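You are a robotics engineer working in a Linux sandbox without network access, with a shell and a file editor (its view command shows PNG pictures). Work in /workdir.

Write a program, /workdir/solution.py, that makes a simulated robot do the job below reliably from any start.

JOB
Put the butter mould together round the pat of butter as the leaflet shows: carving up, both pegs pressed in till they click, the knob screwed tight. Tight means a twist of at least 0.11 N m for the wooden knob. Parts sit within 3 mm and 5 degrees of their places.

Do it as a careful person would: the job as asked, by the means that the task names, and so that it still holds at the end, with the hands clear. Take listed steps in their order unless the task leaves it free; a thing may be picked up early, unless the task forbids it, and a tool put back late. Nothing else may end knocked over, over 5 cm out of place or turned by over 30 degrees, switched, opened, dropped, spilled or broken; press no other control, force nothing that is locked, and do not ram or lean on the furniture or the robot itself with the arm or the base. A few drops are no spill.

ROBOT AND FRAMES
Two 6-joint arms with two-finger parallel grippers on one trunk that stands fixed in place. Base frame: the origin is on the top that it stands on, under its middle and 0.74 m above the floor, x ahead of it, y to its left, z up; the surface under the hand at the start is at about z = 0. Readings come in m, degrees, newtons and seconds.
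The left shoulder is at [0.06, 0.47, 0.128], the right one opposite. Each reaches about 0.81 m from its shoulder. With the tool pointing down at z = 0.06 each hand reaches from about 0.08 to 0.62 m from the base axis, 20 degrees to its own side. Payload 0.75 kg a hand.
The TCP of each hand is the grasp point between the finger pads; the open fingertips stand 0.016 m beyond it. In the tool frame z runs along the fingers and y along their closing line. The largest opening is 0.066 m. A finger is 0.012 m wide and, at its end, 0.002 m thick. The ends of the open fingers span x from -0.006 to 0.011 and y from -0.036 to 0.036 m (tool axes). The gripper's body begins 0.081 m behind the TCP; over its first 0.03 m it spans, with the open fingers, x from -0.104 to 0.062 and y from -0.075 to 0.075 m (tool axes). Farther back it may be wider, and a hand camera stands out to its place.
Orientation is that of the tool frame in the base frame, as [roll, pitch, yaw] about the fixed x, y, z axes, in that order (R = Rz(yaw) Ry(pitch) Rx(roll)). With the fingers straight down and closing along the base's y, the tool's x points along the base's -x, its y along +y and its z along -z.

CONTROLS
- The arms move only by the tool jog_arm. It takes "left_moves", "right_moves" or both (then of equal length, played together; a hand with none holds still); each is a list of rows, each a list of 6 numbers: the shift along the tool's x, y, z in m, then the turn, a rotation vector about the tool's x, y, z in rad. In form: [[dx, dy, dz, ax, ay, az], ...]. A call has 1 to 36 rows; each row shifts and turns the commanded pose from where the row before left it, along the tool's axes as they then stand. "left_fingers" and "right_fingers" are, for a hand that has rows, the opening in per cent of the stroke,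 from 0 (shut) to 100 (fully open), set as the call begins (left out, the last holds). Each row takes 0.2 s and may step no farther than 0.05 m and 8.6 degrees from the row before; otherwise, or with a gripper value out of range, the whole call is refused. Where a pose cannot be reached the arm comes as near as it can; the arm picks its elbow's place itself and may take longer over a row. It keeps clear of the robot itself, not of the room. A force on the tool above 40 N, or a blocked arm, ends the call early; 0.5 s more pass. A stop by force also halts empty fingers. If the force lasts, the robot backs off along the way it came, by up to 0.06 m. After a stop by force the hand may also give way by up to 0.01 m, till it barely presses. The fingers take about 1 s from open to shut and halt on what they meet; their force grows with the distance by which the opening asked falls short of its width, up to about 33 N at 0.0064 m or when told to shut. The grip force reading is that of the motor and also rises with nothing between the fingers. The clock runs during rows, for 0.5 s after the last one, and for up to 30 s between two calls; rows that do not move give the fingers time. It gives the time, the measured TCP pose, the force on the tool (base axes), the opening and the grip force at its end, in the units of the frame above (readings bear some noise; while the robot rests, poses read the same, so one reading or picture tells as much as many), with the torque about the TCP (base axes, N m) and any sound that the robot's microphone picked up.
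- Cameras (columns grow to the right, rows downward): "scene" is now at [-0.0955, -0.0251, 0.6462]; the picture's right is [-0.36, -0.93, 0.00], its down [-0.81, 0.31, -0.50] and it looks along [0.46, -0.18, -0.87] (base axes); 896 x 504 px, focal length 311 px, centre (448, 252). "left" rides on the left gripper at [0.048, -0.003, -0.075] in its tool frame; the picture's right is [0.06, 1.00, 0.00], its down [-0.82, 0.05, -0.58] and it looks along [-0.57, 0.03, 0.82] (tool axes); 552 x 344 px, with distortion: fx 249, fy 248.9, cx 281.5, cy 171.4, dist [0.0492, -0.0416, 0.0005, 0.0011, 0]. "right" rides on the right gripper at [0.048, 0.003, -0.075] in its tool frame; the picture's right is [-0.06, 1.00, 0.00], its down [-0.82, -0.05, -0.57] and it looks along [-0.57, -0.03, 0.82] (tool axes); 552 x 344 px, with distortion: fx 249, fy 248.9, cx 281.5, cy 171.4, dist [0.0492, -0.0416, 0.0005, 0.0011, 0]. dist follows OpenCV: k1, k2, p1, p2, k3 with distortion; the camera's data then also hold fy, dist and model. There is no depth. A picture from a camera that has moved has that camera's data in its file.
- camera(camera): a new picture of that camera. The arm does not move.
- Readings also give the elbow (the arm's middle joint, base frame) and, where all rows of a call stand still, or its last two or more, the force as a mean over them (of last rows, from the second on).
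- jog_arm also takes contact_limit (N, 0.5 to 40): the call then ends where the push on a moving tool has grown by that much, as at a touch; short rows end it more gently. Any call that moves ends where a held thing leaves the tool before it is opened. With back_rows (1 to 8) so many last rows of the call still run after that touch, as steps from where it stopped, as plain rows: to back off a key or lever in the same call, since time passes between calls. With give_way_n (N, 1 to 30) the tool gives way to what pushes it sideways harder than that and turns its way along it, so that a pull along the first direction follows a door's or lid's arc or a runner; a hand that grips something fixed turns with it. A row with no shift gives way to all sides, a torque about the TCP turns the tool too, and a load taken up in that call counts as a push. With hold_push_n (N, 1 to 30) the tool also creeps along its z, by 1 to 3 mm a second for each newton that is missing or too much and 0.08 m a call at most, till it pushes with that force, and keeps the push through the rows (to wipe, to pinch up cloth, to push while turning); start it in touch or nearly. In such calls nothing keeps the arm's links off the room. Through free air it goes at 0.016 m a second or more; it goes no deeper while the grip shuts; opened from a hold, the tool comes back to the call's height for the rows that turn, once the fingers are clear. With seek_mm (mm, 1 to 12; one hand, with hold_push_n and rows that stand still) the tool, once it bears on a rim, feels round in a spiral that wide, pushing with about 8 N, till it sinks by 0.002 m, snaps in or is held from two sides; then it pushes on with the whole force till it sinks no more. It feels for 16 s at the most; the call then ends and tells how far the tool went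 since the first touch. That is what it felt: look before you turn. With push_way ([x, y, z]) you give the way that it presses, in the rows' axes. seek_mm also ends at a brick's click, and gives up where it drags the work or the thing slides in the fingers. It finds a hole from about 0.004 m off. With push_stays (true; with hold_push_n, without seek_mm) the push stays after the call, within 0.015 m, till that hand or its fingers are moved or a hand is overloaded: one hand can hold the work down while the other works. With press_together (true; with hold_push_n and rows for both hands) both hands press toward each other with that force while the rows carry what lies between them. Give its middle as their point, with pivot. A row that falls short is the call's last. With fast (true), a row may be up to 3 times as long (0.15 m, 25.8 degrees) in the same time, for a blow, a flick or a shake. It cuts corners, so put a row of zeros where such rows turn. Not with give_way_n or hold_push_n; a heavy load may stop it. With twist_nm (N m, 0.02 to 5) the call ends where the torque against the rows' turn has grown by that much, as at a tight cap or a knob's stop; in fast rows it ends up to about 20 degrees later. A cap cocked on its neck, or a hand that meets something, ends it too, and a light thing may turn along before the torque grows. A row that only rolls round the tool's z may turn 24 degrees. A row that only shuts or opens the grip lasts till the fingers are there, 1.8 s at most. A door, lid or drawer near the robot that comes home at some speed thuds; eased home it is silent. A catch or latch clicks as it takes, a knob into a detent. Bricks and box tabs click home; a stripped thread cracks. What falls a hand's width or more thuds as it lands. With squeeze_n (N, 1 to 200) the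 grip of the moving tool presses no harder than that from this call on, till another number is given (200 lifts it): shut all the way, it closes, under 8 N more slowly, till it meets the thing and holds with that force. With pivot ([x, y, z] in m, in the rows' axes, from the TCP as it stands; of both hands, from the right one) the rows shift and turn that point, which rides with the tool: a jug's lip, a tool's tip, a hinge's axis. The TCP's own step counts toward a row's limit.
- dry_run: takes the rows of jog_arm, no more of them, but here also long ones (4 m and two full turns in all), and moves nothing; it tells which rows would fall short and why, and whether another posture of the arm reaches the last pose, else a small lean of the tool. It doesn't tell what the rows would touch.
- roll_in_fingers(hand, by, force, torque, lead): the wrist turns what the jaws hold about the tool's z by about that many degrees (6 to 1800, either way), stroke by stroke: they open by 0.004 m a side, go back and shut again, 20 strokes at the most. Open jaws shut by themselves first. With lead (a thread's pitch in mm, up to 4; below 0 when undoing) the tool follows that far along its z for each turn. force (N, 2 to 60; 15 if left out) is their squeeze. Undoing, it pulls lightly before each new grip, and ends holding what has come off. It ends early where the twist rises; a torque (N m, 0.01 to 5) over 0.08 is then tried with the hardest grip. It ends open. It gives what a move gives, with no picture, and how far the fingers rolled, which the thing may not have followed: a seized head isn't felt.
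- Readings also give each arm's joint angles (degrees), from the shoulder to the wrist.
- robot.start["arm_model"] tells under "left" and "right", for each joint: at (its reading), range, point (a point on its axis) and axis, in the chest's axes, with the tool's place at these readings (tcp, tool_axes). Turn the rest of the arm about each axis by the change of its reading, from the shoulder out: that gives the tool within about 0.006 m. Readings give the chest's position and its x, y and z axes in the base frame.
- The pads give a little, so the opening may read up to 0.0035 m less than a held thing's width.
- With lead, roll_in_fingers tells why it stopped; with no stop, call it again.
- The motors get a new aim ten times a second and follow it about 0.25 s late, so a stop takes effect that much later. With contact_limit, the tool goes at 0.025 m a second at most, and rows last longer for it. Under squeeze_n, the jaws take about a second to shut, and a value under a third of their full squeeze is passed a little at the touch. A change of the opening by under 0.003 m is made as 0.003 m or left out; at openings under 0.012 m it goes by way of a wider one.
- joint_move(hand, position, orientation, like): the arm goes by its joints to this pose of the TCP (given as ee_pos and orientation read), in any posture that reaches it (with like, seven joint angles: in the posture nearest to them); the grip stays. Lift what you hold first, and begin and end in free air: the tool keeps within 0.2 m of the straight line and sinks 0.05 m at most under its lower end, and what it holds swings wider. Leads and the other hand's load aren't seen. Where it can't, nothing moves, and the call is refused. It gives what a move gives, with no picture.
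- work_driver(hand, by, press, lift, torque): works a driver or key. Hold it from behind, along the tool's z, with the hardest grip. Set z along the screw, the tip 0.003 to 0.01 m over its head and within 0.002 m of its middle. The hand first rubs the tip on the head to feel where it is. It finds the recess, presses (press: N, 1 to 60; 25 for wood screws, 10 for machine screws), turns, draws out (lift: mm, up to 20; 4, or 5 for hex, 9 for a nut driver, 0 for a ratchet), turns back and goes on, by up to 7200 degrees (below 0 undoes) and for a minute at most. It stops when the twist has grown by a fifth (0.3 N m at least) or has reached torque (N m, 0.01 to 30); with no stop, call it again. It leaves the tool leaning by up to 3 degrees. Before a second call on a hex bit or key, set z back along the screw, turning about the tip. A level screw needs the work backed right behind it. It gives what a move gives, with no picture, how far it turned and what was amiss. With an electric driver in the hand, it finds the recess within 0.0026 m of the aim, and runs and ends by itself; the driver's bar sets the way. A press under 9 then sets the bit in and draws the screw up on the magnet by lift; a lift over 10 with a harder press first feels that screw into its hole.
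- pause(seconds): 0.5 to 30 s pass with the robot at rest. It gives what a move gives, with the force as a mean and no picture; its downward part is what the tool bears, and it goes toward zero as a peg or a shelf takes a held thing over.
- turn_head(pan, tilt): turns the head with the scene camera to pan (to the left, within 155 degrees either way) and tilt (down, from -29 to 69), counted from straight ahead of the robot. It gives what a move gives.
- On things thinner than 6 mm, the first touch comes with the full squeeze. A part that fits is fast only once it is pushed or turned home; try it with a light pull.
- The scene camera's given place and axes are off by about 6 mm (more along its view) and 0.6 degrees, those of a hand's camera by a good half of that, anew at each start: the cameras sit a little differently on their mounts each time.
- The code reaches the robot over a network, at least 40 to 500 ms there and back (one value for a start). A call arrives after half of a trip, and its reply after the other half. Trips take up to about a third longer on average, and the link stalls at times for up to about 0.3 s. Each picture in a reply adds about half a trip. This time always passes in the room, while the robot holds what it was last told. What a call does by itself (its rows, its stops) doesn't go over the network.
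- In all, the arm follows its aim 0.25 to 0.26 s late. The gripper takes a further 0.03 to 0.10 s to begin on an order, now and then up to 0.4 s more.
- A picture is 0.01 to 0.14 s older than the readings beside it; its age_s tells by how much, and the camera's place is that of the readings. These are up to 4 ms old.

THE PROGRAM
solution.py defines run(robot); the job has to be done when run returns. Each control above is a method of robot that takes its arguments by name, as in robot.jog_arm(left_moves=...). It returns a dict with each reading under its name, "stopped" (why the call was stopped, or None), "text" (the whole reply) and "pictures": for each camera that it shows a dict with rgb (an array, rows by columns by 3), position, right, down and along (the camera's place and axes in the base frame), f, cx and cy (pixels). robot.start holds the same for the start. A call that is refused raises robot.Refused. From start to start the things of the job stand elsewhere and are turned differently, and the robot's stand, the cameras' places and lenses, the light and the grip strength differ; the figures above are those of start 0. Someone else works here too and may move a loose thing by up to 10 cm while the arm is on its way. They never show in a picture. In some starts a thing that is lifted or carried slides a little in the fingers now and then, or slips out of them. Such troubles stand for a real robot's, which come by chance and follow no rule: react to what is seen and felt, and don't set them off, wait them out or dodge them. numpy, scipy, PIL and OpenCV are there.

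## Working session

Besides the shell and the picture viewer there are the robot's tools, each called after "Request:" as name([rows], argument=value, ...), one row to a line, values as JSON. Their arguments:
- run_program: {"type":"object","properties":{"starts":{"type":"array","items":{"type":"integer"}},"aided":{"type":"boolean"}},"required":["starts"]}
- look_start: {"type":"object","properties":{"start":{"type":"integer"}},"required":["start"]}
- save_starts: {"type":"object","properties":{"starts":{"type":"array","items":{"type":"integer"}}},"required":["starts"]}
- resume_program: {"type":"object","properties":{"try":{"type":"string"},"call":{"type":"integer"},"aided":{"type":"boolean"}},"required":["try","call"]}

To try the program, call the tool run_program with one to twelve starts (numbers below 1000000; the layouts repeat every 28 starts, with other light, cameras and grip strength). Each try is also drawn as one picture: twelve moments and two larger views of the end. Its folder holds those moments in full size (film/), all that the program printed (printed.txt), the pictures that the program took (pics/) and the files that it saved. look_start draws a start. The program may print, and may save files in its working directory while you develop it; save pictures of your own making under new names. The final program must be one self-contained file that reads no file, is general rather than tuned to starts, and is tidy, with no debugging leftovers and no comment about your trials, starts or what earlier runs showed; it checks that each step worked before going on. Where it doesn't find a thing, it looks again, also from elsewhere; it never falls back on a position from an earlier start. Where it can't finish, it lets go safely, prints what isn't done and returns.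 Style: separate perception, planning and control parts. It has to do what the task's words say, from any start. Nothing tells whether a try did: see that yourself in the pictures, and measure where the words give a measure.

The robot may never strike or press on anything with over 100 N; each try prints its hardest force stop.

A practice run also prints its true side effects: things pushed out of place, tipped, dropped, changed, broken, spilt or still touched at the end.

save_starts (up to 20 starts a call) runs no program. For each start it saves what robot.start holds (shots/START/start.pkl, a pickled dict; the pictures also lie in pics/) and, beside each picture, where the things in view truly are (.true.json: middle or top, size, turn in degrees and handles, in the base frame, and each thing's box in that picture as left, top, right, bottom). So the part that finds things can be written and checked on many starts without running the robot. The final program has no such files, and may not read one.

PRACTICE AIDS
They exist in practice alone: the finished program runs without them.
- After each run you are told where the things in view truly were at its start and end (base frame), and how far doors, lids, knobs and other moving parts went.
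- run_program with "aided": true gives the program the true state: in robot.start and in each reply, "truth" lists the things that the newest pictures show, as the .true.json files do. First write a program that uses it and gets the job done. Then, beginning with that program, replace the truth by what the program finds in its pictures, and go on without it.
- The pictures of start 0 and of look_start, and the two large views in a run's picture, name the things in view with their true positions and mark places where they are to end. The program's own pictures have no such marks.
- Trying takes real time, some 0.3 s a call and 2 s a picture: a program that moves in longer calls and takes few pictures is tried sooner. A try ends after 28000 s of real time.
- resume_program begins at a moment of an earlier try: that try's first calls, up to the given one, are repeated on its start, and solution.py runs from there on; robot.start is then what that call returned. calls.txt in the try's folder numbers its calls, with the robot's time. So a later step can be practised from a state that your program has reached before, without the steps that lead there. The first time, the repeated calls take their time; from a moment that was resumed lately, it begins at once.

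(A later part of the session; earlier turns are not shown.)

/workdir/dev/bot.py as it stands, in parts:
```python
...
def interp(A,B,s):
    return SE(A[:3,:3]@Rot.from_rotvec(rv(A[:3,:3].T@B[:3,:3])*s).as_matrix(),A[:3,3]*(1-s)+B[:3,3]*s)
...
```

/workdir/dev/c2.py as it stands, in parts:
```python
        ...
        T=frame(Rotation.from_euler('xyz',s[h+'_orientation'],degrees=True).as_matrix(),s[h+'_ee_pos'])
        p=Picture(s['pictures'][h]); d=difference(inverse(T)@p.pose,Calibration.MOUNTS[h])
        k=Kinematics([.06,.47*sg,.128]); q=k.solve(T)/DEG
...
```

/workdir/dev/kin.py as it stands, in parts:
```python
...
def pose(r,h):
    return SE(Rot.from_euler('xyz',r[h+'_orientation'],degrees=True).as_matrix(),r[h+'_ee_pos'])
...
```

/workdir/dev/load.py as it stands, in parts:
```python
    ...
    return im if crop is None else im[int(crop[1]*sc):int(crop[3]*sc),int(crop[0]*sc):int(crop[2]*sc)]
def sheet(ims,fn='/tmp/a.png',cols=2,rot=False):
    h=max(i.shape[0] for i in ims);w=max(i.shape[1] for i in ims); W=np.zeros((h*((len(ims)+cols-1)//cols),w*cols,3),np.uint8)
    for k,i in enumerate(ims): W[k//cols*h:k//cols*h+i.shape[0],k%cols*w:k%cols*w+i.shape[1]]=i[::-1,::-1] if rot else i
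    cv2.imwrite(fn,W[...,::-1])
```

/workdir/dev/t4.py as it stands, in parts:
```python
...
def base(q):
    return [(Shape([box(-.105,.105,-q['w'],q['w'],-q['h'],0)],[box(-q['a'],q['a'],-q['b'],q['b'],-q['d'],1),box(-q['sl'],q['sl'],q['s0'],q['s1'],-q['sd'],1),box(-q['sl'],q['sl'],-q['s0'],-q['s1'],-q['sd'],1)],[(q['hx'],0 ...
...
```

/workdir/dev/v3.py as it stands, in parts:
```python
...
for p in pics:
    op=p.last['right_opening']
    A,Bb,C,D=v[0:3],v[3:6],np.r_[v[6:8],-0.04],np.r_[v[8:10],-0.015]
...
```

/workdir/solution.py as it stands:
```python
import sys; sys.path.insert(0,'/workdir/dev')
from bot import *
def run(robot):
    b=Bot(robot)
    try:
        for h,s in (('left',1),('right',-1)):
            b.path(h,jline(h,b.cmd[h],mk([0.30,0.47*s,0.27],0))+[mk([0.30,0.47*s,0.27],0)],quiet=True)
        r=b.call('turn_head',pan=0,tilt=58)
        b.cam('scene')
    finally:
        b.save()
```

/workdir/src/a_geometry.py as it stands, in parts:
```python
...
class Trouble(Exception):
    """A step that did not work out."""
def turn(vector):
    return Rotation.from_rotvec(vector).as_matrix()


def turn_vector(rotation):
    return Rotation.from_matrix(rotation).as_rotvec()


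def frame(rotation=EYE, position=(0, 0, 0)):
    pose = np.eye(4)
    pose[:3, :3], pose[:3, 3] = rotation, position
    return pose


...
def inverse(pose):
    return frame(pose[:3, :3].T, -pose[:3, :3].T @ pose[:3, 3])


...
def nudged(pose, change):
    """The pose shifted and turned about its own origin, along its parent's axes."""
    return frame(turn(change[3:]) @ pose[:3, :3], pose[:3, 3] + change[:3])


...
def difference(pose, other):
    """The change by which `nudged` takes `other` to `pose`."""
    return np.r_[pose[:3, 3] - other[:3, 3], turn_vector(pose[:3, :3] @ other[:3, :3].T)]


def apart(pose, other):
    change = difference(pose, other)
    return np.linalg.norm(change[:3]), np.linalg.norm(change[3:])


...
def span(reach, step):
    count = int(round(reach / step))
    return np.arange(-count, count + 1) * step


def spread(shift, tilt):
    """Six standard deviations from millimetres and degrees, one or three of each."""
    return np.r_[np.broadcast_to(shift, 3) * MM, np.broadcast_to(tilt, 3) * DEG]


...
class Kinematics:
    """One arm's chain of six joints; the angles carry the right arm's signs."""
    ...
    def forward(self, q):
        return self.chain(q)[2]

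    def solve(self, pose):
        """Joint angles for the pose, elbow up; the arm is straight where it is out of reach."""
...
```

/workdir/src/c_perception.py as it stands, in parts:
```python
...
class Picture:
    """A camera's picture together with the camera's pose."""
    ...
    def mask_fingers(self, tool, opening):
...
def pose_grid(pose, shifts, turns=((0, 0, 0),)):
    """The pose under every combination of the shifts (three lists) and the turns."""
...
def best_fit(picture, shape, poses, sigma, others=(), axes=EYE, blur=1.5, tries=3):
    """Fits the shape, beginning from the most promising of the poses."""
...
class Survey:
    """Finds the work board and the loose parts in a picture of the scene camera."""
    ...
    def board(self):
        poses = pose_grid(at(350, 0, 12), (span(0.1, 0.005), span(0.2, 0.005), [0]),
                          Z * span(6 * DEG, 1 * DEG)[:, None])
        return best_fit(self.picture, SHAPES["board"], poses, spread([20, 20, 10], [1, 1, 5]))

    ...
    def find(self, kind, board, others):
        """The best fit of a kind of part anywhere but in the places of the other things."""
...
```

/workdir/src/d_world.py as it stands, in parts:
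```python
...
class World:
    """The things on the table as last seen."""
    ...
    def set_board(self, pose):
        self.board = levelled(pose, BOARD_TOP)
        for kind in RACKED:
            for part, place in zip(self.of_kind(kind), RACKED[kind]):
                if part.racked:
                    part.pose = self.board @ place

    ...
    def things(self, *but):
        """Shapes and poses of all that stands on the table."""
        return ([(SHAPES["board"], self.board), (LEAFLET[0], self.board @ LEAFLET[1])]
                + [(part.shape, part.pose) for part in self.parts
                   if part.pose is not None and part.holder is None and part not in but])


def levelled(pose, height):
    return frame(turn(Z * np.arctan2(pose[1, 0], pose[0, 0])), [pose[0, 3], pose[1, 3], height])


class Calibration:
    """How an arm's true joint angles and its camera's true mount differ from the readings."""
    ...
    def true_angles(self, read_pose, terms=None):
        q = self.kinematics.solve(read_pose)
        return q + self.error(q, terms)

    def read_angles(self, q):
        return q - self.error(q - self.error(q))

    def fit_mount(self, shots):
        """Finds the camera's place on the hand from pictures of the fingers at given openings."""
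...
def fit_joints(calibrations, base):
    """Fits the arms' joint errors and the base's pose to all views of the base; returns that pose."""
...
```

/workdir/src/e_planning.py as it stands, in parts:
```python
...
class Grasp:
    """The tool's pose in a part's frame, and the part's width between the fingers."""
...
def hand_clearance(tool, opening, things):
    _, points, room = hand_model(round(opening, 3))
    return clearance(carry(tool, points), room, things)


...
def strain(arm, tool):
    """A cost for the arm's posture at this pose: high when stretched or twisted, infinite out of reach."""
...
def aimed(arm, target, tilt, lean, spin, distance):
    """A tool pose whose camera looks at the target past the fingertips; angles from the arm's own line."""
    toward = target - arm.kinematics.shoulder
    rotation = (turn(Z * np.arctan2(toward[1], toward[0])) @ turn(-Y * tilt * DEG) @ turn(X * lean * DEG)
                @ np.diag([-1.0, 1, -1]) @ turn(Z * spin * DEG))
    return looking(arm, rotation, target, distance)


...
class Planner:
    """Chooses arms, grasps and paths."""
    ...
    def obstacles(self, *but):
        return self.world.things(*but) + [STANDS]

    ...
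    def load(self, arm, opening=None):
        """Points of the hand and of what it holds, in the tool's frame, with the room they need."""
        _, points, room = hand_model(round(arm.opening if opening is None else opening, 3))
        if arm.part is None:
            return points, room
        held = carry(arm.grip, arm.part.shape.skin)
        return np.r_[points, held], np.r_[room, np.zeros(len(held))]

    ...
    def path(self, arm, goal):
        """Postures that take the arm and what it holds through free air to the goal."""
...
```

```bash
cd /workdir; cat > src/f_arm.py <<'E'

# ======================================================================
# Control
# ======================================================================

STILL = [0.0] * 6


class Arm:
    """Moves one arm. Poses given to it are true ones; `read` and `command` are as the motors count."""

    def __init__(self, robot, name):
        self.robot, self.name = robot, name
        self.kinematics = Kinematics([0.06, 0.47 if name == "left" else -0.47, 0.128])
        self.calibration = Calibration(name, self.kinematics)
        self.part = self.grip = self.width = None
        self.note(robot.start)
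        self.command = self.read

    def note(self, reply):
        rotation = Rotation.from_euler("xyz", reply[self.name + "_orientation"], degrees=True).as_matrix()
        self.read = frame(rotation, reply[self.name + "_ee_pos"])
        self.opening = reply[self.name + "_opening"]
        self.force = np.array(reply[self.name + "_wrist_force"])
        return reply

    @property
    def tool(self):
        return self.kinematics.forward(self.calibration.true_angles(self.read))

    def as_read(self, tool):
        return self.kinematics.forward(self.calibration.read_angles(self.kinematics.solve(tool)))

    def grasp(self):
        return Grasp(inverse(self.grip), self.width)

    def look(self):
        picture = Picture(self.robot.camera(camera=self.name)["pictures"][self.name])
        self.read = picture.pose @ inverse(self.calibration.read_mount)
        picture.pose = self.tool @ self.calibration.mount
        picture.mask_fingers(self.tool, self.opening)
        return picture

    def jog(self, poses, opening=None, **options):
        """Commands the poses, one for each row."""
        if opening is not None:
            options[self.name + "_fingers"] = float(np.clip(100 * opening / FULL_OPENING, 0, 100))
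        for first in range(0, len(poses), 36):
            chain = [self.command] + poses[first:first + 36]
            steps = [inverse(a) @ b for a, b in zip(chain, chain[1:])]
            options[self.name + "_moves"] = [np.r_[s[:3, 3], turn_vector(s[:3, :3])].tolist() for s in steps]
            reply = self.note(self.robot.jog_arm(**options))
            self.command = chain[-1]
            if reply["stopped"]:
                self.command = self.read
                break
        return reply

    def wait(self, seconds):
        return self.note(self.robot.pause(seconds=seconds))

    def anchor(self, goal=None):
        """Commands a pose close by outright, so that the command is known again."""
        self.command = self.read if goal is None else self.as_read(goal)
        orientation = Rotation.from_matrix(self.command[:3, :3]).as_euler("xyz", degrees=True)
        return self.note(self.robot.joint_move(hand=self.name, position=self.command[:3, 3].tolist(),
                                               orientation=orientation.tolist()))

    def follow(self, postures, speed=1.0, **options):
        """Goes through the true postures, gently at both ends."""
        postures = np.array([self.kinematics.solve(self.command)]
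                            + [self.calibration.read_angles(q) for q in postures[1:]])
        poses = [self.kinematics.forward(q) for q in postures]
        efforts = [max(np.divide(apart(a, b), [0.035, 6.5 * DEG])) + 1e-6 for a, b in zip(poses, poses[1:])]
        along = np.cumsum([0] + efforts) / speed
        marks = [0]
        while marks[-1] < along[-1]:
            marks.append(marks[-1] + min(1, 0.3 + 0.7 * marks[-1], 0.25 + 0.45 * (along[-1] - marks[-1])))
        marks = np.array(marks[1:]) * along[-1] / marks[-1]
        rows = np.array([np.interp(marks, along, angles) for angles in postures.T]).T
        reply = self.jog([self.kinematics.forward(q) for q in rows], **options)
        if reply["stopped"]:
            raise Trouble(f"the {self.name} arm was stopped on its way: {reply['stopped']}")

    def line(self, goal, step, start=None):
        """Poses to command along a straight line to the true goal."""
        start = self.command if start is None else start
        change = difference(self.as_read(goal), start)
        count = int(max(np.linalg.norm(change[:3]) / step, np.linalg.norm(change[3:]) / (4 * DEG))) + 1
        return [nudged(start, change * (k + 1) / count) for k in range(count)]
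E
cat > src/g_job.py <<'E'


class Job:
    """Takes the steps of the leaflet in turn."""

    # Tilt, lean and spin of the hand for the views that calibrate an arm.
    CALIBRATION_VIEWS = [(15, 0, 0), (35, -20, 50), (5, 20, 110), (30, 22, -50), (10, -22, -110), (45, 0, 0),
                         (0, 0, 50), (25, 0, -25)]

    def __init__(self, robot):
        self.robot, self.world = robot, World()
        self.arms = [Arm(robot, "left"), Arm(robot, "right")]
        self.planner = Planner(self.world, self.arms)

    def go(self, arm, goal, **options):
        arm.follow(self.planner.path(arm, goal), **options)

    def park(self, arm):
        goal = frame(np.diag([-1.0, 1, -1]), [0.3, arm.kinematics.shoulder[1], 0.27])
        if apart(arm.tool, goal)[0] < 0.03:
            return
        if self.world.board is None:
            arm.follow(np.linspace(arm.kinematics.solve(arm.tool), arm.kinematics.solve(goal), 10))
        else:
            self.go(arm, goal)

    def survey(self):
        for arm in self.arms:
            self.park(arm)
        self.robot.turn_head(pan=0, tilt=58)
        picture = Picture(self.robot.camera(camera="scene")["pictures"]["scene"])
        survey, world = Survey(picture), self.world
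        seen = survey.board().pose
        world.set_board(seen)
        picture.pose = world.board @ inverse(seen) @ picture.pose
        for part in world.parts:
            if part.pose is None:
                part.pose = survey.find(part.kind, world.board, world.things()).pose

    def calibrate(self):
        world, calibrations = self.world, [arm.calibration for arm in self.arms]
        surveyed = world.base.pose = levelled(world.base.pose, BOARD_TOP + 20 * MM)
        for arm in self.arms:
            arm.calibration.fit_mount([(self.robot.start["pictures"][arm.name], self.robot.start[arm.name + "_opening"])])
            for tilt, lean, spin in self.CALIBRATION_VIEWS:
                goal = aimed(arm, world.base.pose[:3, 3], tilt, lean, spin, 0.26)
                if strain(arm, goal) > 6 or len(arm.calibration.views) >= 6:
                    continue
                self.go(arm, goal)
                picture = arm.look()
                grid = pose_grid(world.base.pose, [span(0.048, 0.004)] * 2 + [span(0.012, 0.012)], Z * span(9 * DEG, 3 * DEG)[:, None])
                fit = best_fit(picture, world.base.shape, grid, spread(20, 5), world.things(world.base), blur=3, tries=5)
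                print(arm.name, tilt, lean, spin, fit.quality, fit.count, difference(fit.pose, world.base.pose) / spread(1, 1))
                if fit.quality > 0.5:
                    arm.calibration.views.append((arm.read, inverse(picture.pose) @ fit.pose))
                    world.base.pose = fit_joints(calibrations, surveyed)
            self.park(arm)
E
cat > dev/build.py <<'E'
import glob,sys
src=''.join(open(f).read() for f in sorted(glob.glob('/workdir/src/[a-z]_*.py')))
open('/workdir/dev/built.py','w').write(src)
if len(sys.argv)>1 and sys.argv[1]=='final': open('/workdir/solution.py','w').write(src)
else: open('/workdir/solution.py','w').write("import sys\nsys.path.insert(0,'/workdir/dev')\nimport harness\ndef run(robot):\n    harness.run(robot)\n")
compile(src,'built','exec')
E
cat > dev/harness.py <<'E'
import pickle,time,os,traceback,importlib,numpy as np
np.set_printoptions(precision=2,suppress=True,linewidth=200)
import built
class Proxy:
    """Counts and logs the calls."""
    def __init__(s,robot,n=0): s.r=robot; s.n=n; s.start=robot.start; s.log=[]; s.Refused=robot.Refused; s.clock=robot.start.get('clock',0); s.job=None; s.real=0
    def __getattr__(s,name):
        if name.startswith('__'): raise AttributeError(name)
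        def f(**k):
            t=time.time(); r=getattr(s.r,name)(**k); s.n+=1; s.clock=r.get('clock',s.clock); s.real+=time.time()-t
            s.last=r; s.dt=time.time()-t
            s.log.append((s.n,name,k,r,snapshot(s.job) if name=='camera' else None)); return r
        return f
class P(pickle.Pickler):
    def persistent_id(s,o):
        if isinstance(o,Proxy): return 'robot'
        if isinstance(o,built.Shape):
            for k,v in built.SHAPES.items():
                if v is o: return k
class U(pickle.Unpickler):
    robot=None
    def persistent_load(s,k): return s.robot if k=='robot' else built.SHAPES[k]
def snapshot(job):
    import io; b=io.BytesIO(); P(b).dump(job); return b.getvalue()
def restore(data,robot=None):
    import io; u=U(io.BytesIO(data)); u.robot=robot; return u.load()
def save(job,name):
    pickle.dump((job.robot.n,snapshot(job)),open(f'ck_{name}.pkl','wb')); print(f'[ck {name} call {job.robot.n} t={job.robot.clock:.0f} real {time.time()-T0:.0f} robot {job.robot.real:.0f}]')
def run(robot):
    global T0; T0=time.time()
    import exp
    p=Proxy(robot)
    if exp.RESUME:
        p.n,data=pickle.load(open(f'/workdir/runs/{exp.RESUME[0]}/ck_{exp.RESUME[1]}.pkl','rb')); job=restore(data,p)
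    else: job=built.Job(p)
    p.job=job
    try: exp.main(job)
    except BaseException: traceback.print_exc(file=__import__('sys').stdout)
    finally:
        save(job,'end'); pickle.dump((robot.start,p.log),open('log.pkl','wb'))
E
cat > dev/exp.py <<'E'
from built import *
import harness,time
from harness import save
RESUME=None
def main(job):
    job.survey(); save(job,'survey')
    job.calibrate(); save(job,'cal')
    for a in job.arms: print(a.calibration.terms/DEG, difference(a.calibration.mount,a.calibration.read_mount)/spread(1,1))
    print(job.world.base.pose[:3,3]*1000)
    for a in job.arms:
      for tilt,spin in ((10,0),(25,70)):
        goal=aimed(a,job.world.base.pose[:3,3],tilt,0,spin,0.18); job.go(a,goal)
        e=lambda:(difference(a.read,a.command)/spread(1,1),(a.kinematics.solve(a.read)-a.kinematics.solve(a.command))/DEG,job.robot.clock,round(job.robot.dt,2))
        print('go',*e()); r=a.anchor(goal); print('anchor',*e())
        for t in (1,3,8,20): a.wait(t); print('  ',*e())
      job.park(a)
    print(r['text'])
E
python dev/build.py
```

```text
(no output)
```

Request:
run_program(starts=[28])

```text
start 28: the program ran to its end; ended at 264 s after 54 calls; force stops 0; side effects: none; picture: runs/011_start28/film.png
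truly, at the start (base frame, m): butter mould base middle [0.315, -0.06, 0.022], turned -90.0 degrees; carved print block middle [0.235, 0.264, 0.018], turned 169.0 degrees; butter pat middle [0.385, 0.116, 0.034], turned 1.0 degrees; grooved side board middle [0.423, -0.295, 0.052], turned -90.0 degrees; grooved side board middle [0.487, -0.295, 0.052], turned -90.0 degrees; end board middle [0.295, -0.221, 0.043], turned -90.0 degrees; end board middle [0.295, -0.269, 0.043], turned -90.0 degrees; clamp yoke middle [0.19, -0.256, 0.023], turned 128.0 degrees; clamp yoke middle [0.272, -0.431, 0.029], turned 172.0 degrees; press plate middle [0.48, 0.14, 0.022], turned -90.0 degrees; locking peg middle [0.465, -0.032, 0.06], turned -90.0 degrees; locking peg middle [0.465, -0.088, 0.06], turned -90.0 degrees; wooden knob middle [0.401, 0.306, 0.028], turned -9.0 degrees; work board middle [0.38, -0.06, 0.024], turned -90.0 degrees; butter mould leaflet middle [0.645, 0.21, 0.133], turned -90.0 degrees
truly, at the end (base frame, m): butter mould base middle [0.315, -0.06, 0.022], turned -90.0 degrees; carved print block middle [0.235, 0.264, 0.018], turned 169.0 degrees; butter pat middle [0.385, 0.116, 0.034], turned 1.0 degrees; grooved side board middle [0.423, -0.295, 0.052], turned -90.0 degrees; grooved side board middle [0.487, -0.295, 0.052], turned -90.0 degrees; end board middle [0.295, -0.221, 0.043], turned -90.0 degrees; end board middle [0.295, -0.269, 0.043], turned -90.0 degrees; clamp yoke middle [0.19, -0.256, 0.023], turned 128.0 degrees; clamp yoke middle [0.272, -0.431, 0.029], turned 172.0 degrees; press plate middle [0.48, 0.14, 0.022], turned -90.0 degrees; locking peg middle [0.465, -0.032, 0.06], turned -90.0 degrees; locking peg middle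 [0.465, -0.088, 0.06], turned -90.0 degrees; wooden knob middle [0.401, 0.306, 0.028], turned -9.0 degrees
8 -0.06 -0.06  0.16] 132.3 3.62
go [ -1.81   1.59 -20.     2.27   1.04  -0.07] [-0.15  2.03  0.02  0.21  0.44 -0.15] 136.0 0.89
anchor [ -2.11   1.99 -19.5    2.27   1.04  -0.07] [-0.16  1.91  0.12  0.21  0.46 -0.16] 137.1 0.23
   [ -2.11   1.99 -19.1    2.2    0.97  -0.06] [-0.17  1.83  0.18  0.26  0.38 -0.2 ] 139.1 0.37
   [ -1.91   2.49 -18.4    2.13   0.9   -0.05] [-0.14  1.67  0.33  0.28  0.3  -0.18] 142.9 0.71
   [ -1.71   2.19 -16.8    1.92   0.83  -0.12] [-0.1   1.53  0.3   0.18  0.25 -0.04] 151.9 1.63
   [ -1.51   2.19 -14.1    1.64   0.69  -0.09] [-0.08  1.22  0.35  0.18  0.2  -0.05] 172.8 3.51
go [-0.67 -3.18 -0.39 -0.31 -0.06  0.05] [-0.05 -0.4   0.65 -0.22 -0.02 -0.04] 182.6 0.82
anchor [-0.77 -2.78 -4.69 -0.71  0.25 -0.03] [-0.03  0.2   0.57 -0.17 -0.03  0.05] 183.7 0.42
   [-0.87 -2.48 -5.59 -0.8   0.3  -0.03] [ 0.    0.35  0.52 -0.19 -0.03  0.09] 185.6 0.35
   [-0.77 -2.28 -5.69 -0.8   0.3  -0.03] [ 0.01  0.4   0.47 -0.19 -0.03  0.1 ] 189.5 0.66
   [-0.77 -2.08 -5.99 -0.84  0.43 -0.02] [-0.02  0.51  0.35 -0.08  0.08  0.02] 198.4 1.65
   [-0.67 -2.18 -6.99 -0.93  0.48 -0.12] [-0.03  0.62  0.38 -0.11  0.05  0.12] 219.3 3.79
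go [  0.85  -2.29 -11.91  -1.69   0.9    0.09] [-0.29  1.56 -0.1   0.18  0.43 -0.53] 223.0 1.03
anchor [  0.75  -2.39 -11.81  -1.69   0.9    0.09] [-0.28  1.53 -0.08  0.17  0.44 -0.52] 224.1 0.29
   [  0.65  -2.49 -11.71  -1.6    0.88   0.11] [-0.3   1.46  0.02  0.24  0.32 -0.58] 226.0 0.41
   [  0.15  -2.69 -11.51  -1.6    0.88   0.11] [-0.25  1.37  0.1   0.21  0.33 -0.51] 229.9 0.78
   [ -0.35  -2.59 -10.81  -1.51   0.77   0.13] [-0.14  1.23  0.18  0.08  0.28 -0.35] 238.8 1.66
   [-0.65 -2.39 -9.21 -1.32  0.74  0.17] [-0.13  1.01  0.17  0.2   0.31 -0.44] 259.7 3.96
clock: 224.1
left_ee_pos: [0.2975, 0.4706, 0.2668]
left_orientation: [179.4, -1.9, -179.7]
left_wrist_force: [2.3, -0.9, -0.4]
left_moment: [-0.01, -0.04, 0.04]
left_opening: 0.0661
left_grasp_force: 0.0
left_joint angles: [0.3, -21.3, 0.0, 104.2, -0.6, 99.1, 0.5]
left_elbow: [0.006, 0.4701, 0.429]
right_ee_pos: [0.2845, -0.0966, 0.0965]
right_orientation: [160.7, 11.1, 172.1]
right_wrist_force: [4.5, 7.4, -1.3]
right_moment: [-0.15, 0.05, 0.04]
right_opening: 0.0661
right_grasp_force: 0.1
right_joint angles: [60.2, 6.7, 0.0, 110.6, -3.9, 40.7, 68.6]
right_elbow: [0.107, -0.3881, 0.4189]
chest position: [-0.0001, 0.0001, 0.1282]
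chest axes: [[1.0, 0.0, 0.0], [0.0, 1.0, 0.0], [0.0, 0.0, 1.0]]
head pan, tilt: [-0.1, 58.1]
[ck end call 54 t=264 real 81 robot 58]
```

```bash
cd /workdir; cat runs/011_start28/printed.txt | head -48
```

```text
[ck survey call 4 t=8 real 18 robot 3]
left 15 0 0 0.8947171571327858 389 [-1.61  1.26 -1.24  1.16  0.19  0.06]
left 35 -20 50 0.8174085602210897 500 [-0.84 -0.45 -1.32  0.14  0.19 -0.11]
left 30 22 -50 0.903694846405321 474 [-0.22 -1.1   0.83 -0.09  0.44  0.09]
left 45 0 0 0.8000003659534421 536 [ 0.11 -0.27 -0.    0.03  0.07  0.14]
left 25 0 -25 0.8851644635157123 472 [-0.11 -0.17  0.01 -0.04  0.07 -0.03]
right 15 0 0 0.8147047441878453 388 [  0.28 -10.7   -4.74  -3.27  -2.81   4.3 ]
right 35 -20 50 0.8585477247425854 433 [-0.5  -1.97 -3.14 -0.55  0.43 -0.41]
right 5 20 110 0.9757819709881727 183 [-1.88  1.25  0.62 -0.24  0.26  0.31]
right 30 22 -50 0.8529852830984912 476 [ 2.65 -0.29  0.38 -0.05 -0.6  -0.15]
right 10 -22 -110 0.8359003775016186 300 [ 1.12  1.93  0.79  0.21 -0.15  0.05]
right 45 0 0 0.8441031611343722 582 [ 1.04  0.2   1.09 -0.06 -0.22 -0.17]
[ck cal call 28 t=91 real 47 robot 25]
[ 0.25 -0.2   0.54 -0.55 -1.39  0.68  0.17 -0.05 -0.19] [ 1.5  -2.01  0.87 -0.2  -0.2  -0.11]
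[-0.9  -0.12 -0.21  3.03 -0.8   3.18  0.14  0.   -0.01] [ 4.63  0.41 -2.23 -0.17 -0.25  0.29]
[318.45 -58.3   32.  ]
go [ 0.46  3.43  2.29  0.31 -0.02 -0.07] [ 0.16 -0.53  0.46  0.12  0.34  0.23] 95.5 1.04
anchor [ 0.66  2.43 -4.81  0.63  0.25 -0.09] [ 0.17  0.18  0.53  0.02 -0.05  0.25] 96.6 0.27
   [ 0.36  2.33 -5.41  0.72  0.29 -0.09] [0.13 0.27 0.49 0.03 0.01 0.22] 98.6 0.54
   [ 0.36  2.33 -6.31  0.81  0.33 -0.09] [0.13 0.37 0.47 0.03 0.03 0.22] 102.5 0.75
   [-0.14  2.13 -7.61  0.85  0.47 -0.1 ] [ 0.11  0.48  0.53 -0.07 -0.03  0.22] 111.4 1.65
   [-0.64  2.03 -9.61  1.03  0.56 -0.1 ] [ 0.06  0.65  0.58 -0.06 -0.06  0.16] 132.3 3.62
go [ -1.81   1.59 -20.     2.27   1.04  -0.07] [-0.15  2.03  0.02  0.21  0.44 -0.15] 136.0 0.89
anchor [ -2.11   1.99 -19.5    2.27   1.04  -0.07] [-0.16  1.91  0.12  0.21  0.46 -0.16] 137.1 0.23
   [ -2.11   1.99 -19.1    2.2    0.97  -0.06] [-0.17  1.83  0.18  0.26  0.38 -0.2 ] 139.1 0.37
   [ -1.91   2.49 -18.4    2.13   0.9   -0.05] [-0.14  1.67  0.33  0.28  0.3  -0.18] 142.9 0.71
   [ -1.71   2.19 -16.8    1.92   0.83  -0.12] [-0.1   1.53  0.3   0.18  0.25 -0.04] 151.9 1.63
   [ -1.51   2.19 -14.1    1.64   0.69  -0.09] [-0.08  1.22  0.35  0.18  0.2  -0.05] 172.8 3.51
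go [-0.67 -3.18 -0.39 -0.31 -0.06  0.05] [-0.05 -0.4   0.65 -0.22 -0.02 -0.04] 182.6 0.82
anchor [-0.77 -2.78 -4.69 -0.71  0.25 -0.03] [-0.03  0.2   0.57 -0.17 -0.03  0.05] 183.7 0.42
   [-0.87 -2.48 -5.59 -0.8   0.3  -0.03] [ 0.    0.35  0.52 -0.19 -0.03  0.09] 185.6 0.35
   [-0.77 -2.28 -5.69 -0.8   0.3  -0.03] [ 0.01  0.4   0.47 -0.19 -0.03  0.1 ] 189.5 0.66
   [-0.77 -2.08 -5.99 -0.84  0.43 -0.02] [-0.02  0.51  0.35 -0.08  0.08  0.02] 198.4 1.65
   [-0.67 -2.18 -6.99 -0.93  0.48 -0.12] [-0.03  0.62  0.38 -0.11  0.05  0.12] 219.3 3.79
go [  0.85  -2.29 -11.91  -1.69   0.9    0.09] [-0.29  1.56 -0.1   0.18  0.43 -0.53] 223.0 1.03
anchor [  0.75  -2.39 -11.81  -1.69   0.9    0.09] [-0.28  1.53 -0.08  0.17  0.44 -0.52] 224.1 0.29
   [  0.65  -2.49 -11.71  -1.6    0.88   0.11] [-0.3   1.46  0.02  0.24  0.32 -0.58] 226.0 0.41
   [  0.15  -2.69 -11.51  -1.6    0.88   0.11] [-0.25  1.37  0.1   0.21  0.33 -0.51] 229.9 0.78
   [ -0.35  -2.59 -10.81  -1.51   0.77   0.13] [-0.14  1.23  0.18  0.08  0.28 -0.35] 238.8 1.66
   [-0.65 -2.39 -9.21 -1.32  0.74  0.17] [-0.13  1.01  0.17  0.2   0.31 -0.44] 259.7 3.96
clock: 224.1
left_ee_pos: [0.2975, 0.4706, 0.2668]
left_orientation: [179.4, -1.9, -179.7]
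left_wrist_force: [2.3, -0.9, -0.4]
left_moment: [-0.01, -0.04, 0.04]
left_opening: 0.0661
left_grasp_force: 0.0
left_joint angles: [0.3, -21.3, 0.0, 104.2, -0.6, 99.1, 0.5]
```

```bash
cd /workdir; cat > dev/exp.py <<'E'
from built import *
import harness,time,pickle
from harness import save
RESUME=('011_start28','cal')
def main(job):
    rng=np.random.default_rng(0); D=[]
    for a in job.arms:
      a.anchor()
      for k in range(14):
        while True:
            tg=np.array([rng.uniform(.15,.5),np.sign(a.kinematics.shoulder[1])*rng.uniform(-.15,.4),rng.uniform(.1,.16)])
            goal=aimed(a,tg,rng.uniform(0,40),rng.uniform(-20,20),rng.uniform(-90,90),0.18)
            if strain(a,goal)<4 and hand_clearance(goal,.066,job.planner.obstacles())>0.028: break
        job.go(a,goal)
        def rec(tag):
            r=job.robot.last; D.append((a.name,k,tag,a.read,a.command,np.r_[r[a.name+'_wrist_force'],r[a.name+'_moment']],r['clock']))
        rec('go')
        q=a.kinematics.solve(a.command); s=rng.choice([-1,1],6)*np.array([1,2.5,2,1.5,1.5,1.5])*DEG*.7
        a.jog([a.kinematics.forward(q+s)]*2); rec(s)
        a.jog([a.kinematics.forward(q-s)]*2); rec(-s)
        a.jog([a.kinematics.forward(q)]*2); rec('mid')
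        a.wait(3); rec('wait')
      job.park(a)
    pickle.dump(D,open('D.pkl','wb'))
E
python dev/build.py
```

```text
(no output)
```

Request:
resume_program(try="011_start28", call=28)

```text
start 28: the program ran to its end; ended at 98 s after 4 calls; force stops 0; side effects: none; picture: runs/012_start28/film.png
truly, at the start (base frame, m): butter mould base middle [0.315, -0.06, 0.022], turned -90.0 degrees; carved print block middle [0.235, 0.264, 0.018], turned 169.0 degrees; butter pat middle [0.385, 0.116, 0.034], turned 1.0 degrees; grooved side board middle [0.423, -0.295, 0.052], turned -90.0 degrees; grooved side board middle [0.487, -0.295, 0.052], turned -90.0 degrees; end board middle [0.295, -0.221, 0.043], turned -90.0 degrees; end board middle [0.295, -0.269, 0.043], turned -90.0 degrees; clamp yoke middle [0.19, -0.256, 0.023], turned 128.0 degrees; clamp yoke middle [0.272, -0.431, 0.029], turned 172.0 degrees; press plate middle [0.48, 0.14, 0.022], turned -90.0 degrees; locking peg middle [0.465, -0.032, 0.06], turned -90.0 degrees; locking peg middle [0.465, -0.088, 0.06], turned -90.0 degrees; wooden knob middle [0.401, 0.306, 0.028], turned -9.0 degrees; work board middle [0.38, -0.06, 0.024], turned -90.0 degrees; butter mould leaflet middle [0.645, 0.21, 0.133], turned -90.0 degrees
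truly, at the end (base frame, m): butter mould base middle [0.315, -0.06, 0.022], turned -90.0 degrees; carved print block middle [0.235, 0.264, 0.018], turned 169.0 degrees; butter pat middle [0.385, 0.116, 0.034], turned 1.0 degrees; grooved side board middle [0.423, -0.295, 0.052], turned -90.0 degrees; grooved side board middle [0.487, -0.295, 0.052], turned -90.0 degrees; end board middle [0.295, -0.221, 0.043], turned -90.0 degrees; end board middle [0.295, -0.269, 0.043], turned -90.0 degrees; clamp yoke middle [0.19, -0.256, 0.023], turned 128.0 degrees; clamp yoke middle [0.272, -0.431, 0.029], turned 172.0 degrees; press plate middle [0.48, 0.14, 0.022], turned -90.0 degrees; locking peg middle [0.465, -0.032, 0.06], turned -90.0 degrees; locking peg middle [0.465, -0.088, 0.06], turned -90.0 degrees; wooden knob middle [0.401, 0.306, 0.028], turned -9.0 degrees; butter mould leaflet middle [0.645, 0.21, 0.133], turned -90.0 degrees; work board middle [0.38, -0.06, 0.024], turned -90.0 degrees
Traceback (most recent call last):
  File "/workdir/dev/harness.py", line 37, in run
    try: exp.main(job)
         ~~~~~~~~^^^^^
  File "/workdir/dev/exp.py", line 20, in main
    a.jog([a.kinematics.forward(q-s)]*2); rec(-s)
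    ~~~~~^^^^^^^^^^^^^^^^^^^^^^^^^^^^^^^
  File "/workdir/dev/built.py", line 1105, in jog
    reply = self.note(self.robot.jog_arm(**options))
                      ~~~~~~~~~~~~~~~~~~^^^^^^^^^^^
  File "/workdir/dev/harness.py", line 10, in f
    t=time.time(); r=getattr(s.r,name)(**k); s.n+=1; s.clock=r.get('clock',s.clock); s.real+=time.time()-t
                     ~~~~~~~~~~~~~~~~~^^^^^
Refused: row 1 steps farther than a row can; nothing moved
[ck end call 31 t=97 real 2 robot 1]
```

```bash
cd /workdir; sed -i "s/a.jog(\[a.kinematics.forward(q-s)\]\*2)/a.jog([a.kinematics.forward(q)]+[a.kinematics.forward(q-s)]*2)/" dev/exp.py
```

```text
(no output)
```

Request:
resume_program(try="011_start28", call=28)

```text
start 28: the program ran to its end; ended at 439 s after 144 calls; force stops 0; side effects: none; picture: runs/013_start28/film.png
truly, at the start (base frame, m): butter mould base middle [0.315, -0.06, 0.022], turned -90.0 degrees; carved print block middle [0.235, 0.264, 0.018], turned 169.0 degrees; butter pat middle [0.385, 0.116, 0.034], turned 1.0 degrees; grooved side board middle [0.423, -0.295, 0.052], turned -90.0 degrees; grooved side board middle [0.487, -0.295, 0.052], turned -90.0 degrees; end board middle [0.295, -0.221, 0.043], turned -90.0 degrees; end board middle [0.295, -0.269, 0.043], turned -90.0 degrees; clamp yoke middle [0.19, -0.256, 0.023], turned 128.0 degrees; clamp yoke middle [0.272, -0.431, 0.029], turned 172.0 degrees; press plate middle [0.48, 0.14, 0.022], turned -90.0 degrees; locking peg middle [0.465, -0.032, 0.06], turned -90.0 degrees; locking peg middle [0.465, -0.088, 0.06], turned -90.0 degrees; wooden knob middle [0.401, 0.306, 0.028], turned -9.0 degrees; work board middle [0.38, -0.06, 0.024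], turned -90.0 degrees; butter mould leaflet middle [0.645, 0.21, 0.133], turned -90.0 degrees
truly, at the end (base frame, m): butter mould base middle [0.315, -0.06, 0.022], turned -90.0 degrees; carved print block middle [0.235, 0.264, 0.018], turned 169.0 degrees; butter pat middle [0.385, 0.116, 0.034], turned 1.0 degrees; grooved side board middle [0.423, -0.295, 0.052], turned -90.0 degrees; grooved side board middle [0.487, -0.295, 0.052], turned -90.0 degrees; end board middle [0.295, -0.221, 0.043], turned -90.0 degrees; end board middle [0.295, -0.269, 0.043], turned -90.0 degrees; clamp yoke middle [0.19, -0.256, 0.023], turned 128.0 degrees; clamp yoke middle [0.272, -0.431, 0.029], turned 172.0 degrees; press plate middle [0.48, 0.14, 0.022], turned -90.0 degrees; locking peg middle [0.465, -0.032, 0.06], turned -90.0 degrees; locking peg middle [0.465, -0.088, 0.06], turned -90.0 degrees; wooden knob middle [0.401, 0.306, 0.028], turned -9.0 degrees
[ck end call 172 t=439 real 87 robot 85]
```

```bash
cd /workdir/dev; cat > j1.py <<'E'
exec(open('load.py').read())
import matplotlib; matplotlib.use('Agg'); import matplotlib.pyplot as plt
D=pickle.load(open('../runs/013_start28/D.pkl','rb'))
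def jac(k,q):
    T=k.forward(q); return np.array([difference(k.forward(q+1e-6*e),T)/1e-6 for e in np.eye(6)]).T
fig,ax=plt.subplots(4,6,figsize=(18,11))
for r,(h,sg) in enumerate((('left',1),('right',-1))):
    k=Kinematics([.06,.47*sg,.128]); d=[x for x in D if x[0]==h]
    Q=np.array([k.solve(x[3]) for x in d]); C=np.array([k.solve(x[4]) for x in d]); TAU=np.array([jac(k,q).T@x[5] for q,x in zip(Q,d)])
    G=np.sin(np.cumsum(np.c_[Q[:,1]+k.BEND,Q[:,2]-k.BEND,Q[:,4]],1))
    J=np.array([jac(k,q)[2] for q in Q])
    for j in range(6):
        lag=(Q-C)[:,j]/DEG
        ax[r,j].scatter(TAU[:,j],lag,c=[i%5 for i in range(len(d))],s=10); ax[r,j].grid()
        A=np.c_[TAU[:,j],np.ones(len(d)),-J[:,j]] if j not in (0,) else np.c_[TAU[:,j],np.ones(len(d))]
        x=np.linalg.lstsq(A,lag,rcond=None)[0]; print(h,j,x,'res',np.std(A@x-lag).round(3))
        m=np.array([not isinstance(x_[2],str) for x_ in d]); s=np.array([np.sign(x_[2][j]) for x_ in d if not isinstance(x_[2],str)])
        ax[r+2,j].scatter(-J[m,j],lag[m],c=s,cmap='bwr',s=10); ax[r+2,j].grid()
plt.tight_layout(); plt.savefig('/tmp/a.png',dpi=80)
E
python j1.py
```

```text
Traceback (most recent call last):
  File "/workdir/dev/j1.py", line 2, in <module>
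    import matplotlib; matplotlib.use('Agg'); import matplotlib.pyplot as plt
    ^^^^^^^^^^^^^^^^^
ModuleNotFoundError: No module named 'matplotlib'
```

```bash
cd /workdir/dev; cat >> load.py <<'E'
def scatter(x,y,c=None,size=(300,240),title=''):
    im=np.full((size[1],size[0],3),255,np.uint8); x=np.asarray(x,float); y=np.asarray(y,float)
    fx=lambda v:int(30+(v-x.min())/(np.ptp(x)+1e-9)*(size[0]-40)); fy=lambda v:int(size[1]-20-(v-y.min())/(np.ptp(y)+1e-9)*(size[1]-35))
    cv2.line(im,(fx(0),0),(fx(0),size[1]),(200,200,200)); cv2.line(im,(0,fy(0)),(size[0],fy(0)),(200,200,200))
    pal=[(0,0,0),(255,0,0),(0,0,255),(0,160,0),(255,160,0),(200,0,200)]
    for k in range(len(x)): cv2.circle(im,(fx(x[k]),fy(y[k])),2,pal[int(c[k])%6] if c is not None else pal[0],-1)
    for t,p in ((f'{y.max():.2f} {title}',(0,12)),(f'{y.min():.2f}',(0,size[1]-18)),(f'{x.min():.2f}',(25,size[1]-4)),(f'{x.max():.2f}',(size[0]-45,size[1]-4))): cv2.putText(im,t,p,0,0.4,(0,0,0))
    return im
def jac(k,q):
    T=k.forward(q); return np.array([difference(k.forward(q+1e-6*e),T)/1e-6 for e in np.eye(6)]).T
E
cat > j1.py <<'E'
exec(open('load.py').read())
D=pickle.load(open('../runs/013_start28/D.pkl','rb')); a=[];b=[]
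for r,(h,sg) in enumerate((('left',1),('right',-1))):
    k=Kinematics([.06,.47*sg,.128]); d=[x for x in D if x[0]==h]
    Q=np.array([k.solve(x[3]) for x in d]); C=np.array([k.solve(x[4]) for x in d]); TAU=np.array([jac(k,q).T@x[5] for q,x in zip(Q,d)])
    J=np.array([jac(k,q)[2] for q in Q])
    for j in range(6):
        lag=(Q-C)[:,j]/DEG
        a.append(scatter(TAU[:,j],lag,[i%5 for i in range(len(d))],(260,220),f'{h}{j}'))
        A=np.c_[TAU[:,j],np.ones(len(d)),-J[:,j]] if j not in (0,) else np.c_[TAU[:,j],np.ones(len(d))]
        x=np.linalg.lstsq(A,lag,rcond=None)[0]; print(h,j,x,'res',np.std(A@x-lag).round(3))
        m=np.array([not isinstance(x_[2],str) for x_ in d]); s=np.array([1+(x_[2][j]>0) for x_ in d if not isinstance(x_[2],str)])
        b.append(scatter(-J[m,j] if j else Q[m,0],lag[m],s,(260,220)))
sheet(a+b,cols=6)
E
python j1.py
```

```text
left 0 [0.03 0.04] res 0.273
left 1 [0.3  0.23 1.28] res 0.521
left 2 [ 0.17 -0.12  1.42] res 0.276
left 3 [-0.03 -0.01  3.01] res 0.211
left 4 [-0.05 -0.09  4.02] res 0.323
left 5 [2.49 0.05 0.  ] res 0.283
right 0 [ 0.09 -0.09] res 0.251
right 1 [0.27 0.04 1.25] res 0.531
right 2 [0.17 0.05 1.33] res 0.301
right 3 [ 0.27 -0.03  2.22] res 0.241
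right 4 [0.05 0.02 0.67] res 0.241
right 5 [-0.53 -0.15  0.  ] res 0.292
```

View /tmp/a.png

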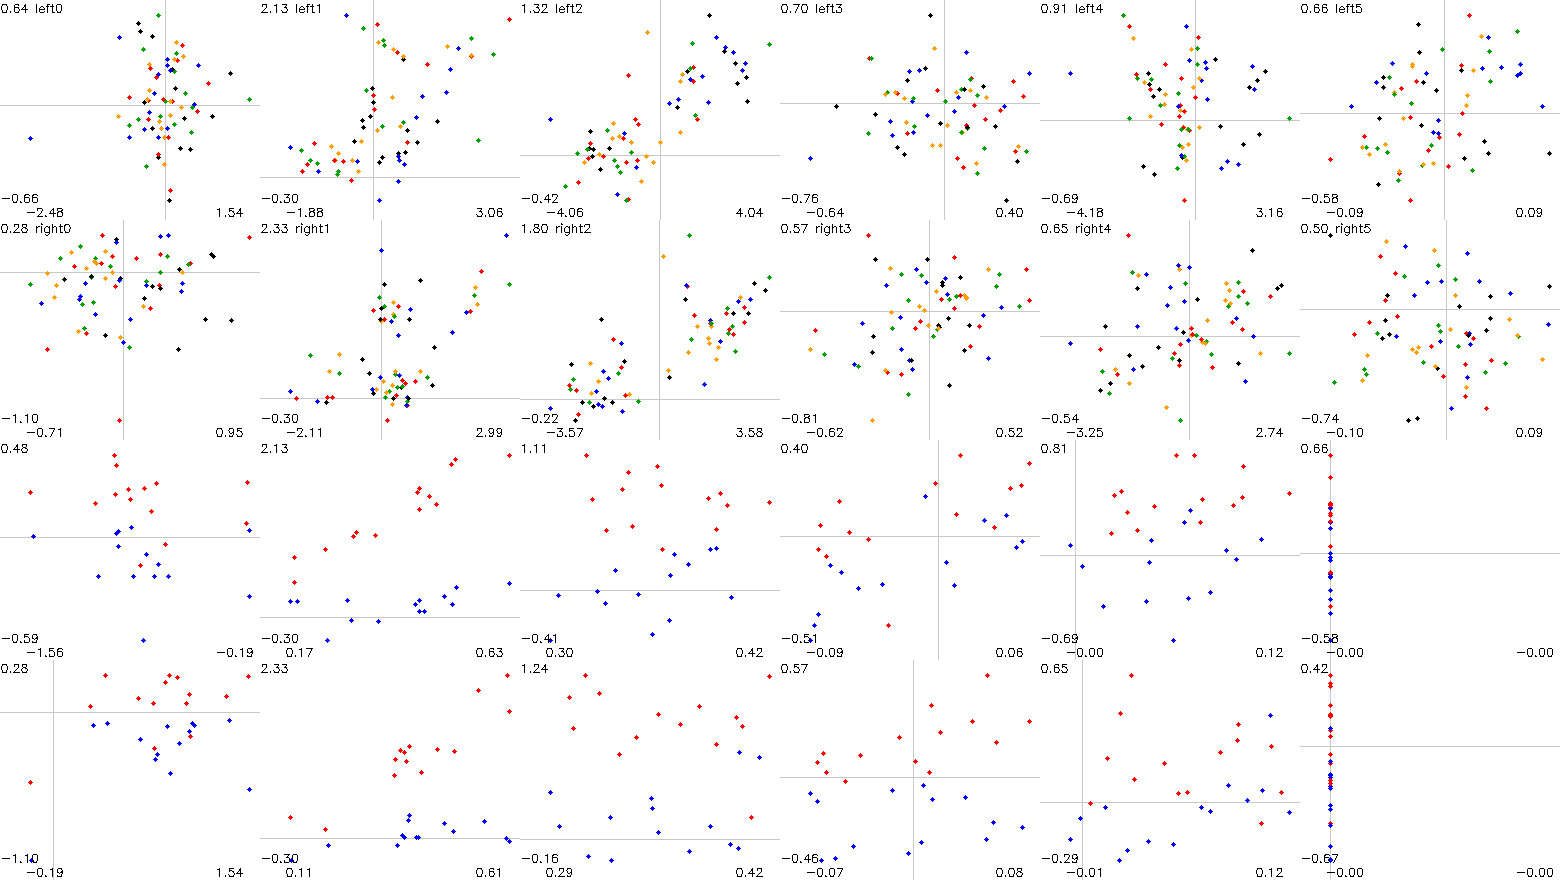

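```bash
cd /workdir; cat > dev/exp.py <<'E'
from built import *
import harness,time,pickle
from harness import save
RESUME=('011_start28','cal')
def main(job):
    D=[]; a=job.arms[1]
    a.anchor()
    goal=aimed(a,job.world.base.pose[:3,3]+Z*.1,10,0,30,0.18); job.go(a,goal)
    q=a.kinematics.solve(a.command)
    for s in np.r_[np.arange(0,2.5,.1),np.arange(2.5,-.5,-.1),np.arange(-.5,1.2,.1)]:
        a.jog([a.kinematics.forward(q+s*DEG)]); r0=a.read; a.look(); D.append((s,a.kinematics.solve(a.read)-q,a.kinematics.solve(r0)-q))
    pickle.dump(D,open('D.pkl','wb'))
E
python dev/build.py
```

```text
(no output)
```

Request:
resume_program(try="011_start28", call=28)

```text
start 28: the program ran to its end; ended at 221 s after 146 calls; force stops 0; side effects: none; picture: runs/014_start28/film.png
truly, at the start (base frame, m): butter mould base middle [0.315, -0.06, 0.022], turned -90.0 degrees; carved print block middle [0.235, 0.264, 0.018], turned 169.0 degrees; butter pat middle [0.385, 0.116, 0.034], turned 1.0 degrees; grooved side board middle [0.423, -0.295, 0.052], turned -90.0 degrees; grooved side board middle [0.487, -0.295, 0.052], turned -90.0 degrees; end board middle [0.295, -0.221, 0.043], turned -90.0 degrees; end board middle [0.295, -0.269, 0.043], turned -90.0 degrees; clamp yoke middle [0.19, -0.256, 0.023], turned 128.0 degrees; clamp yoke middle [0.272, -0.431, 0.029], turned 172.0 degrees; press plate middle [0.48, 0.14, 0.022], turned -90.0 degrees; locking peg middle [0.465, -0.032, 0.06], turned -90.0 degrees; locking peg middle [0.465, -0.088, 0.06], turned -90.0 degrees; wooden knob middle [0.401, 0.306, 0.028], turned -9.0 degrees; work board middle [0.38, -0.06, 0.024], turned -90.0 degrees; butter mould leaflet middle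 [0.645, 0.21, 0.133], turned -90.0 degrees
truly, at the end (base frame, m): butter mould base middle [0.315, -0.06, 0.022], turned -90.0 degrees; carved print block middle [0.235, 0.264, 0.018], turned 169.0 degrees; butter pat middle [0.385, 0.116, 0.034], turned 1.0 degrees; grooved side board middle [0.423, -0.295, 0.052], turned -90.0 degrees; grooved side board middle [0.487, -0.295, 0.052], turned -90.0 degrees; end board middle [0.295, -0.221, 0.043], turned -90.0 degrees; end board middle [0.295, -0.269, 0.043], turned -90.0 degrees; clamp yoke middle [0.19, -0.256, 0.023], turned 128.0 degrees; clamp yoke middle [0.272, -0.431, 0.029], turned 172.0 degrees; press plate middle [0.48, 0.14, 0.022], turned -90.0 degrees; locking peg middle [0.465, -0.032, 0.06], turned -90.0 degrees; locking peg middle [0.465, -0.088, 0.06], turned -90.0 degrees; wooden knob middle [0.401, 0.306, 0.028], turned -9.0 degrees; work board middle [0.38, -0.06, 0.024], turned -90.0 degrees
[ck end call 174 t=220 real 72 robot 72]
```

```bash
cd /workdir/dev; cat > j2.py <<'E'
exec(open('load.py').read())
D=pickle.load(open(sorted(_g.glob('../runs/*/D.pkl'))[-1],'rb')); s=np.array([d[0] for d in D]); Q=np.array([d[1] for d in D])/DEG
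c=np.r_[[0]*25,[1]*30,[2]*17]
sheet([scatter(s,Q[:,j],c,(420,380),f'j{j+1}') for j in range(6)],cols=3); print((np.array([d[2] for d in D])/DEG-Q).std(0))
E
python j2.py
```

```text
[0.03 0.04 0.05 0.04 0.06 0.05]
```

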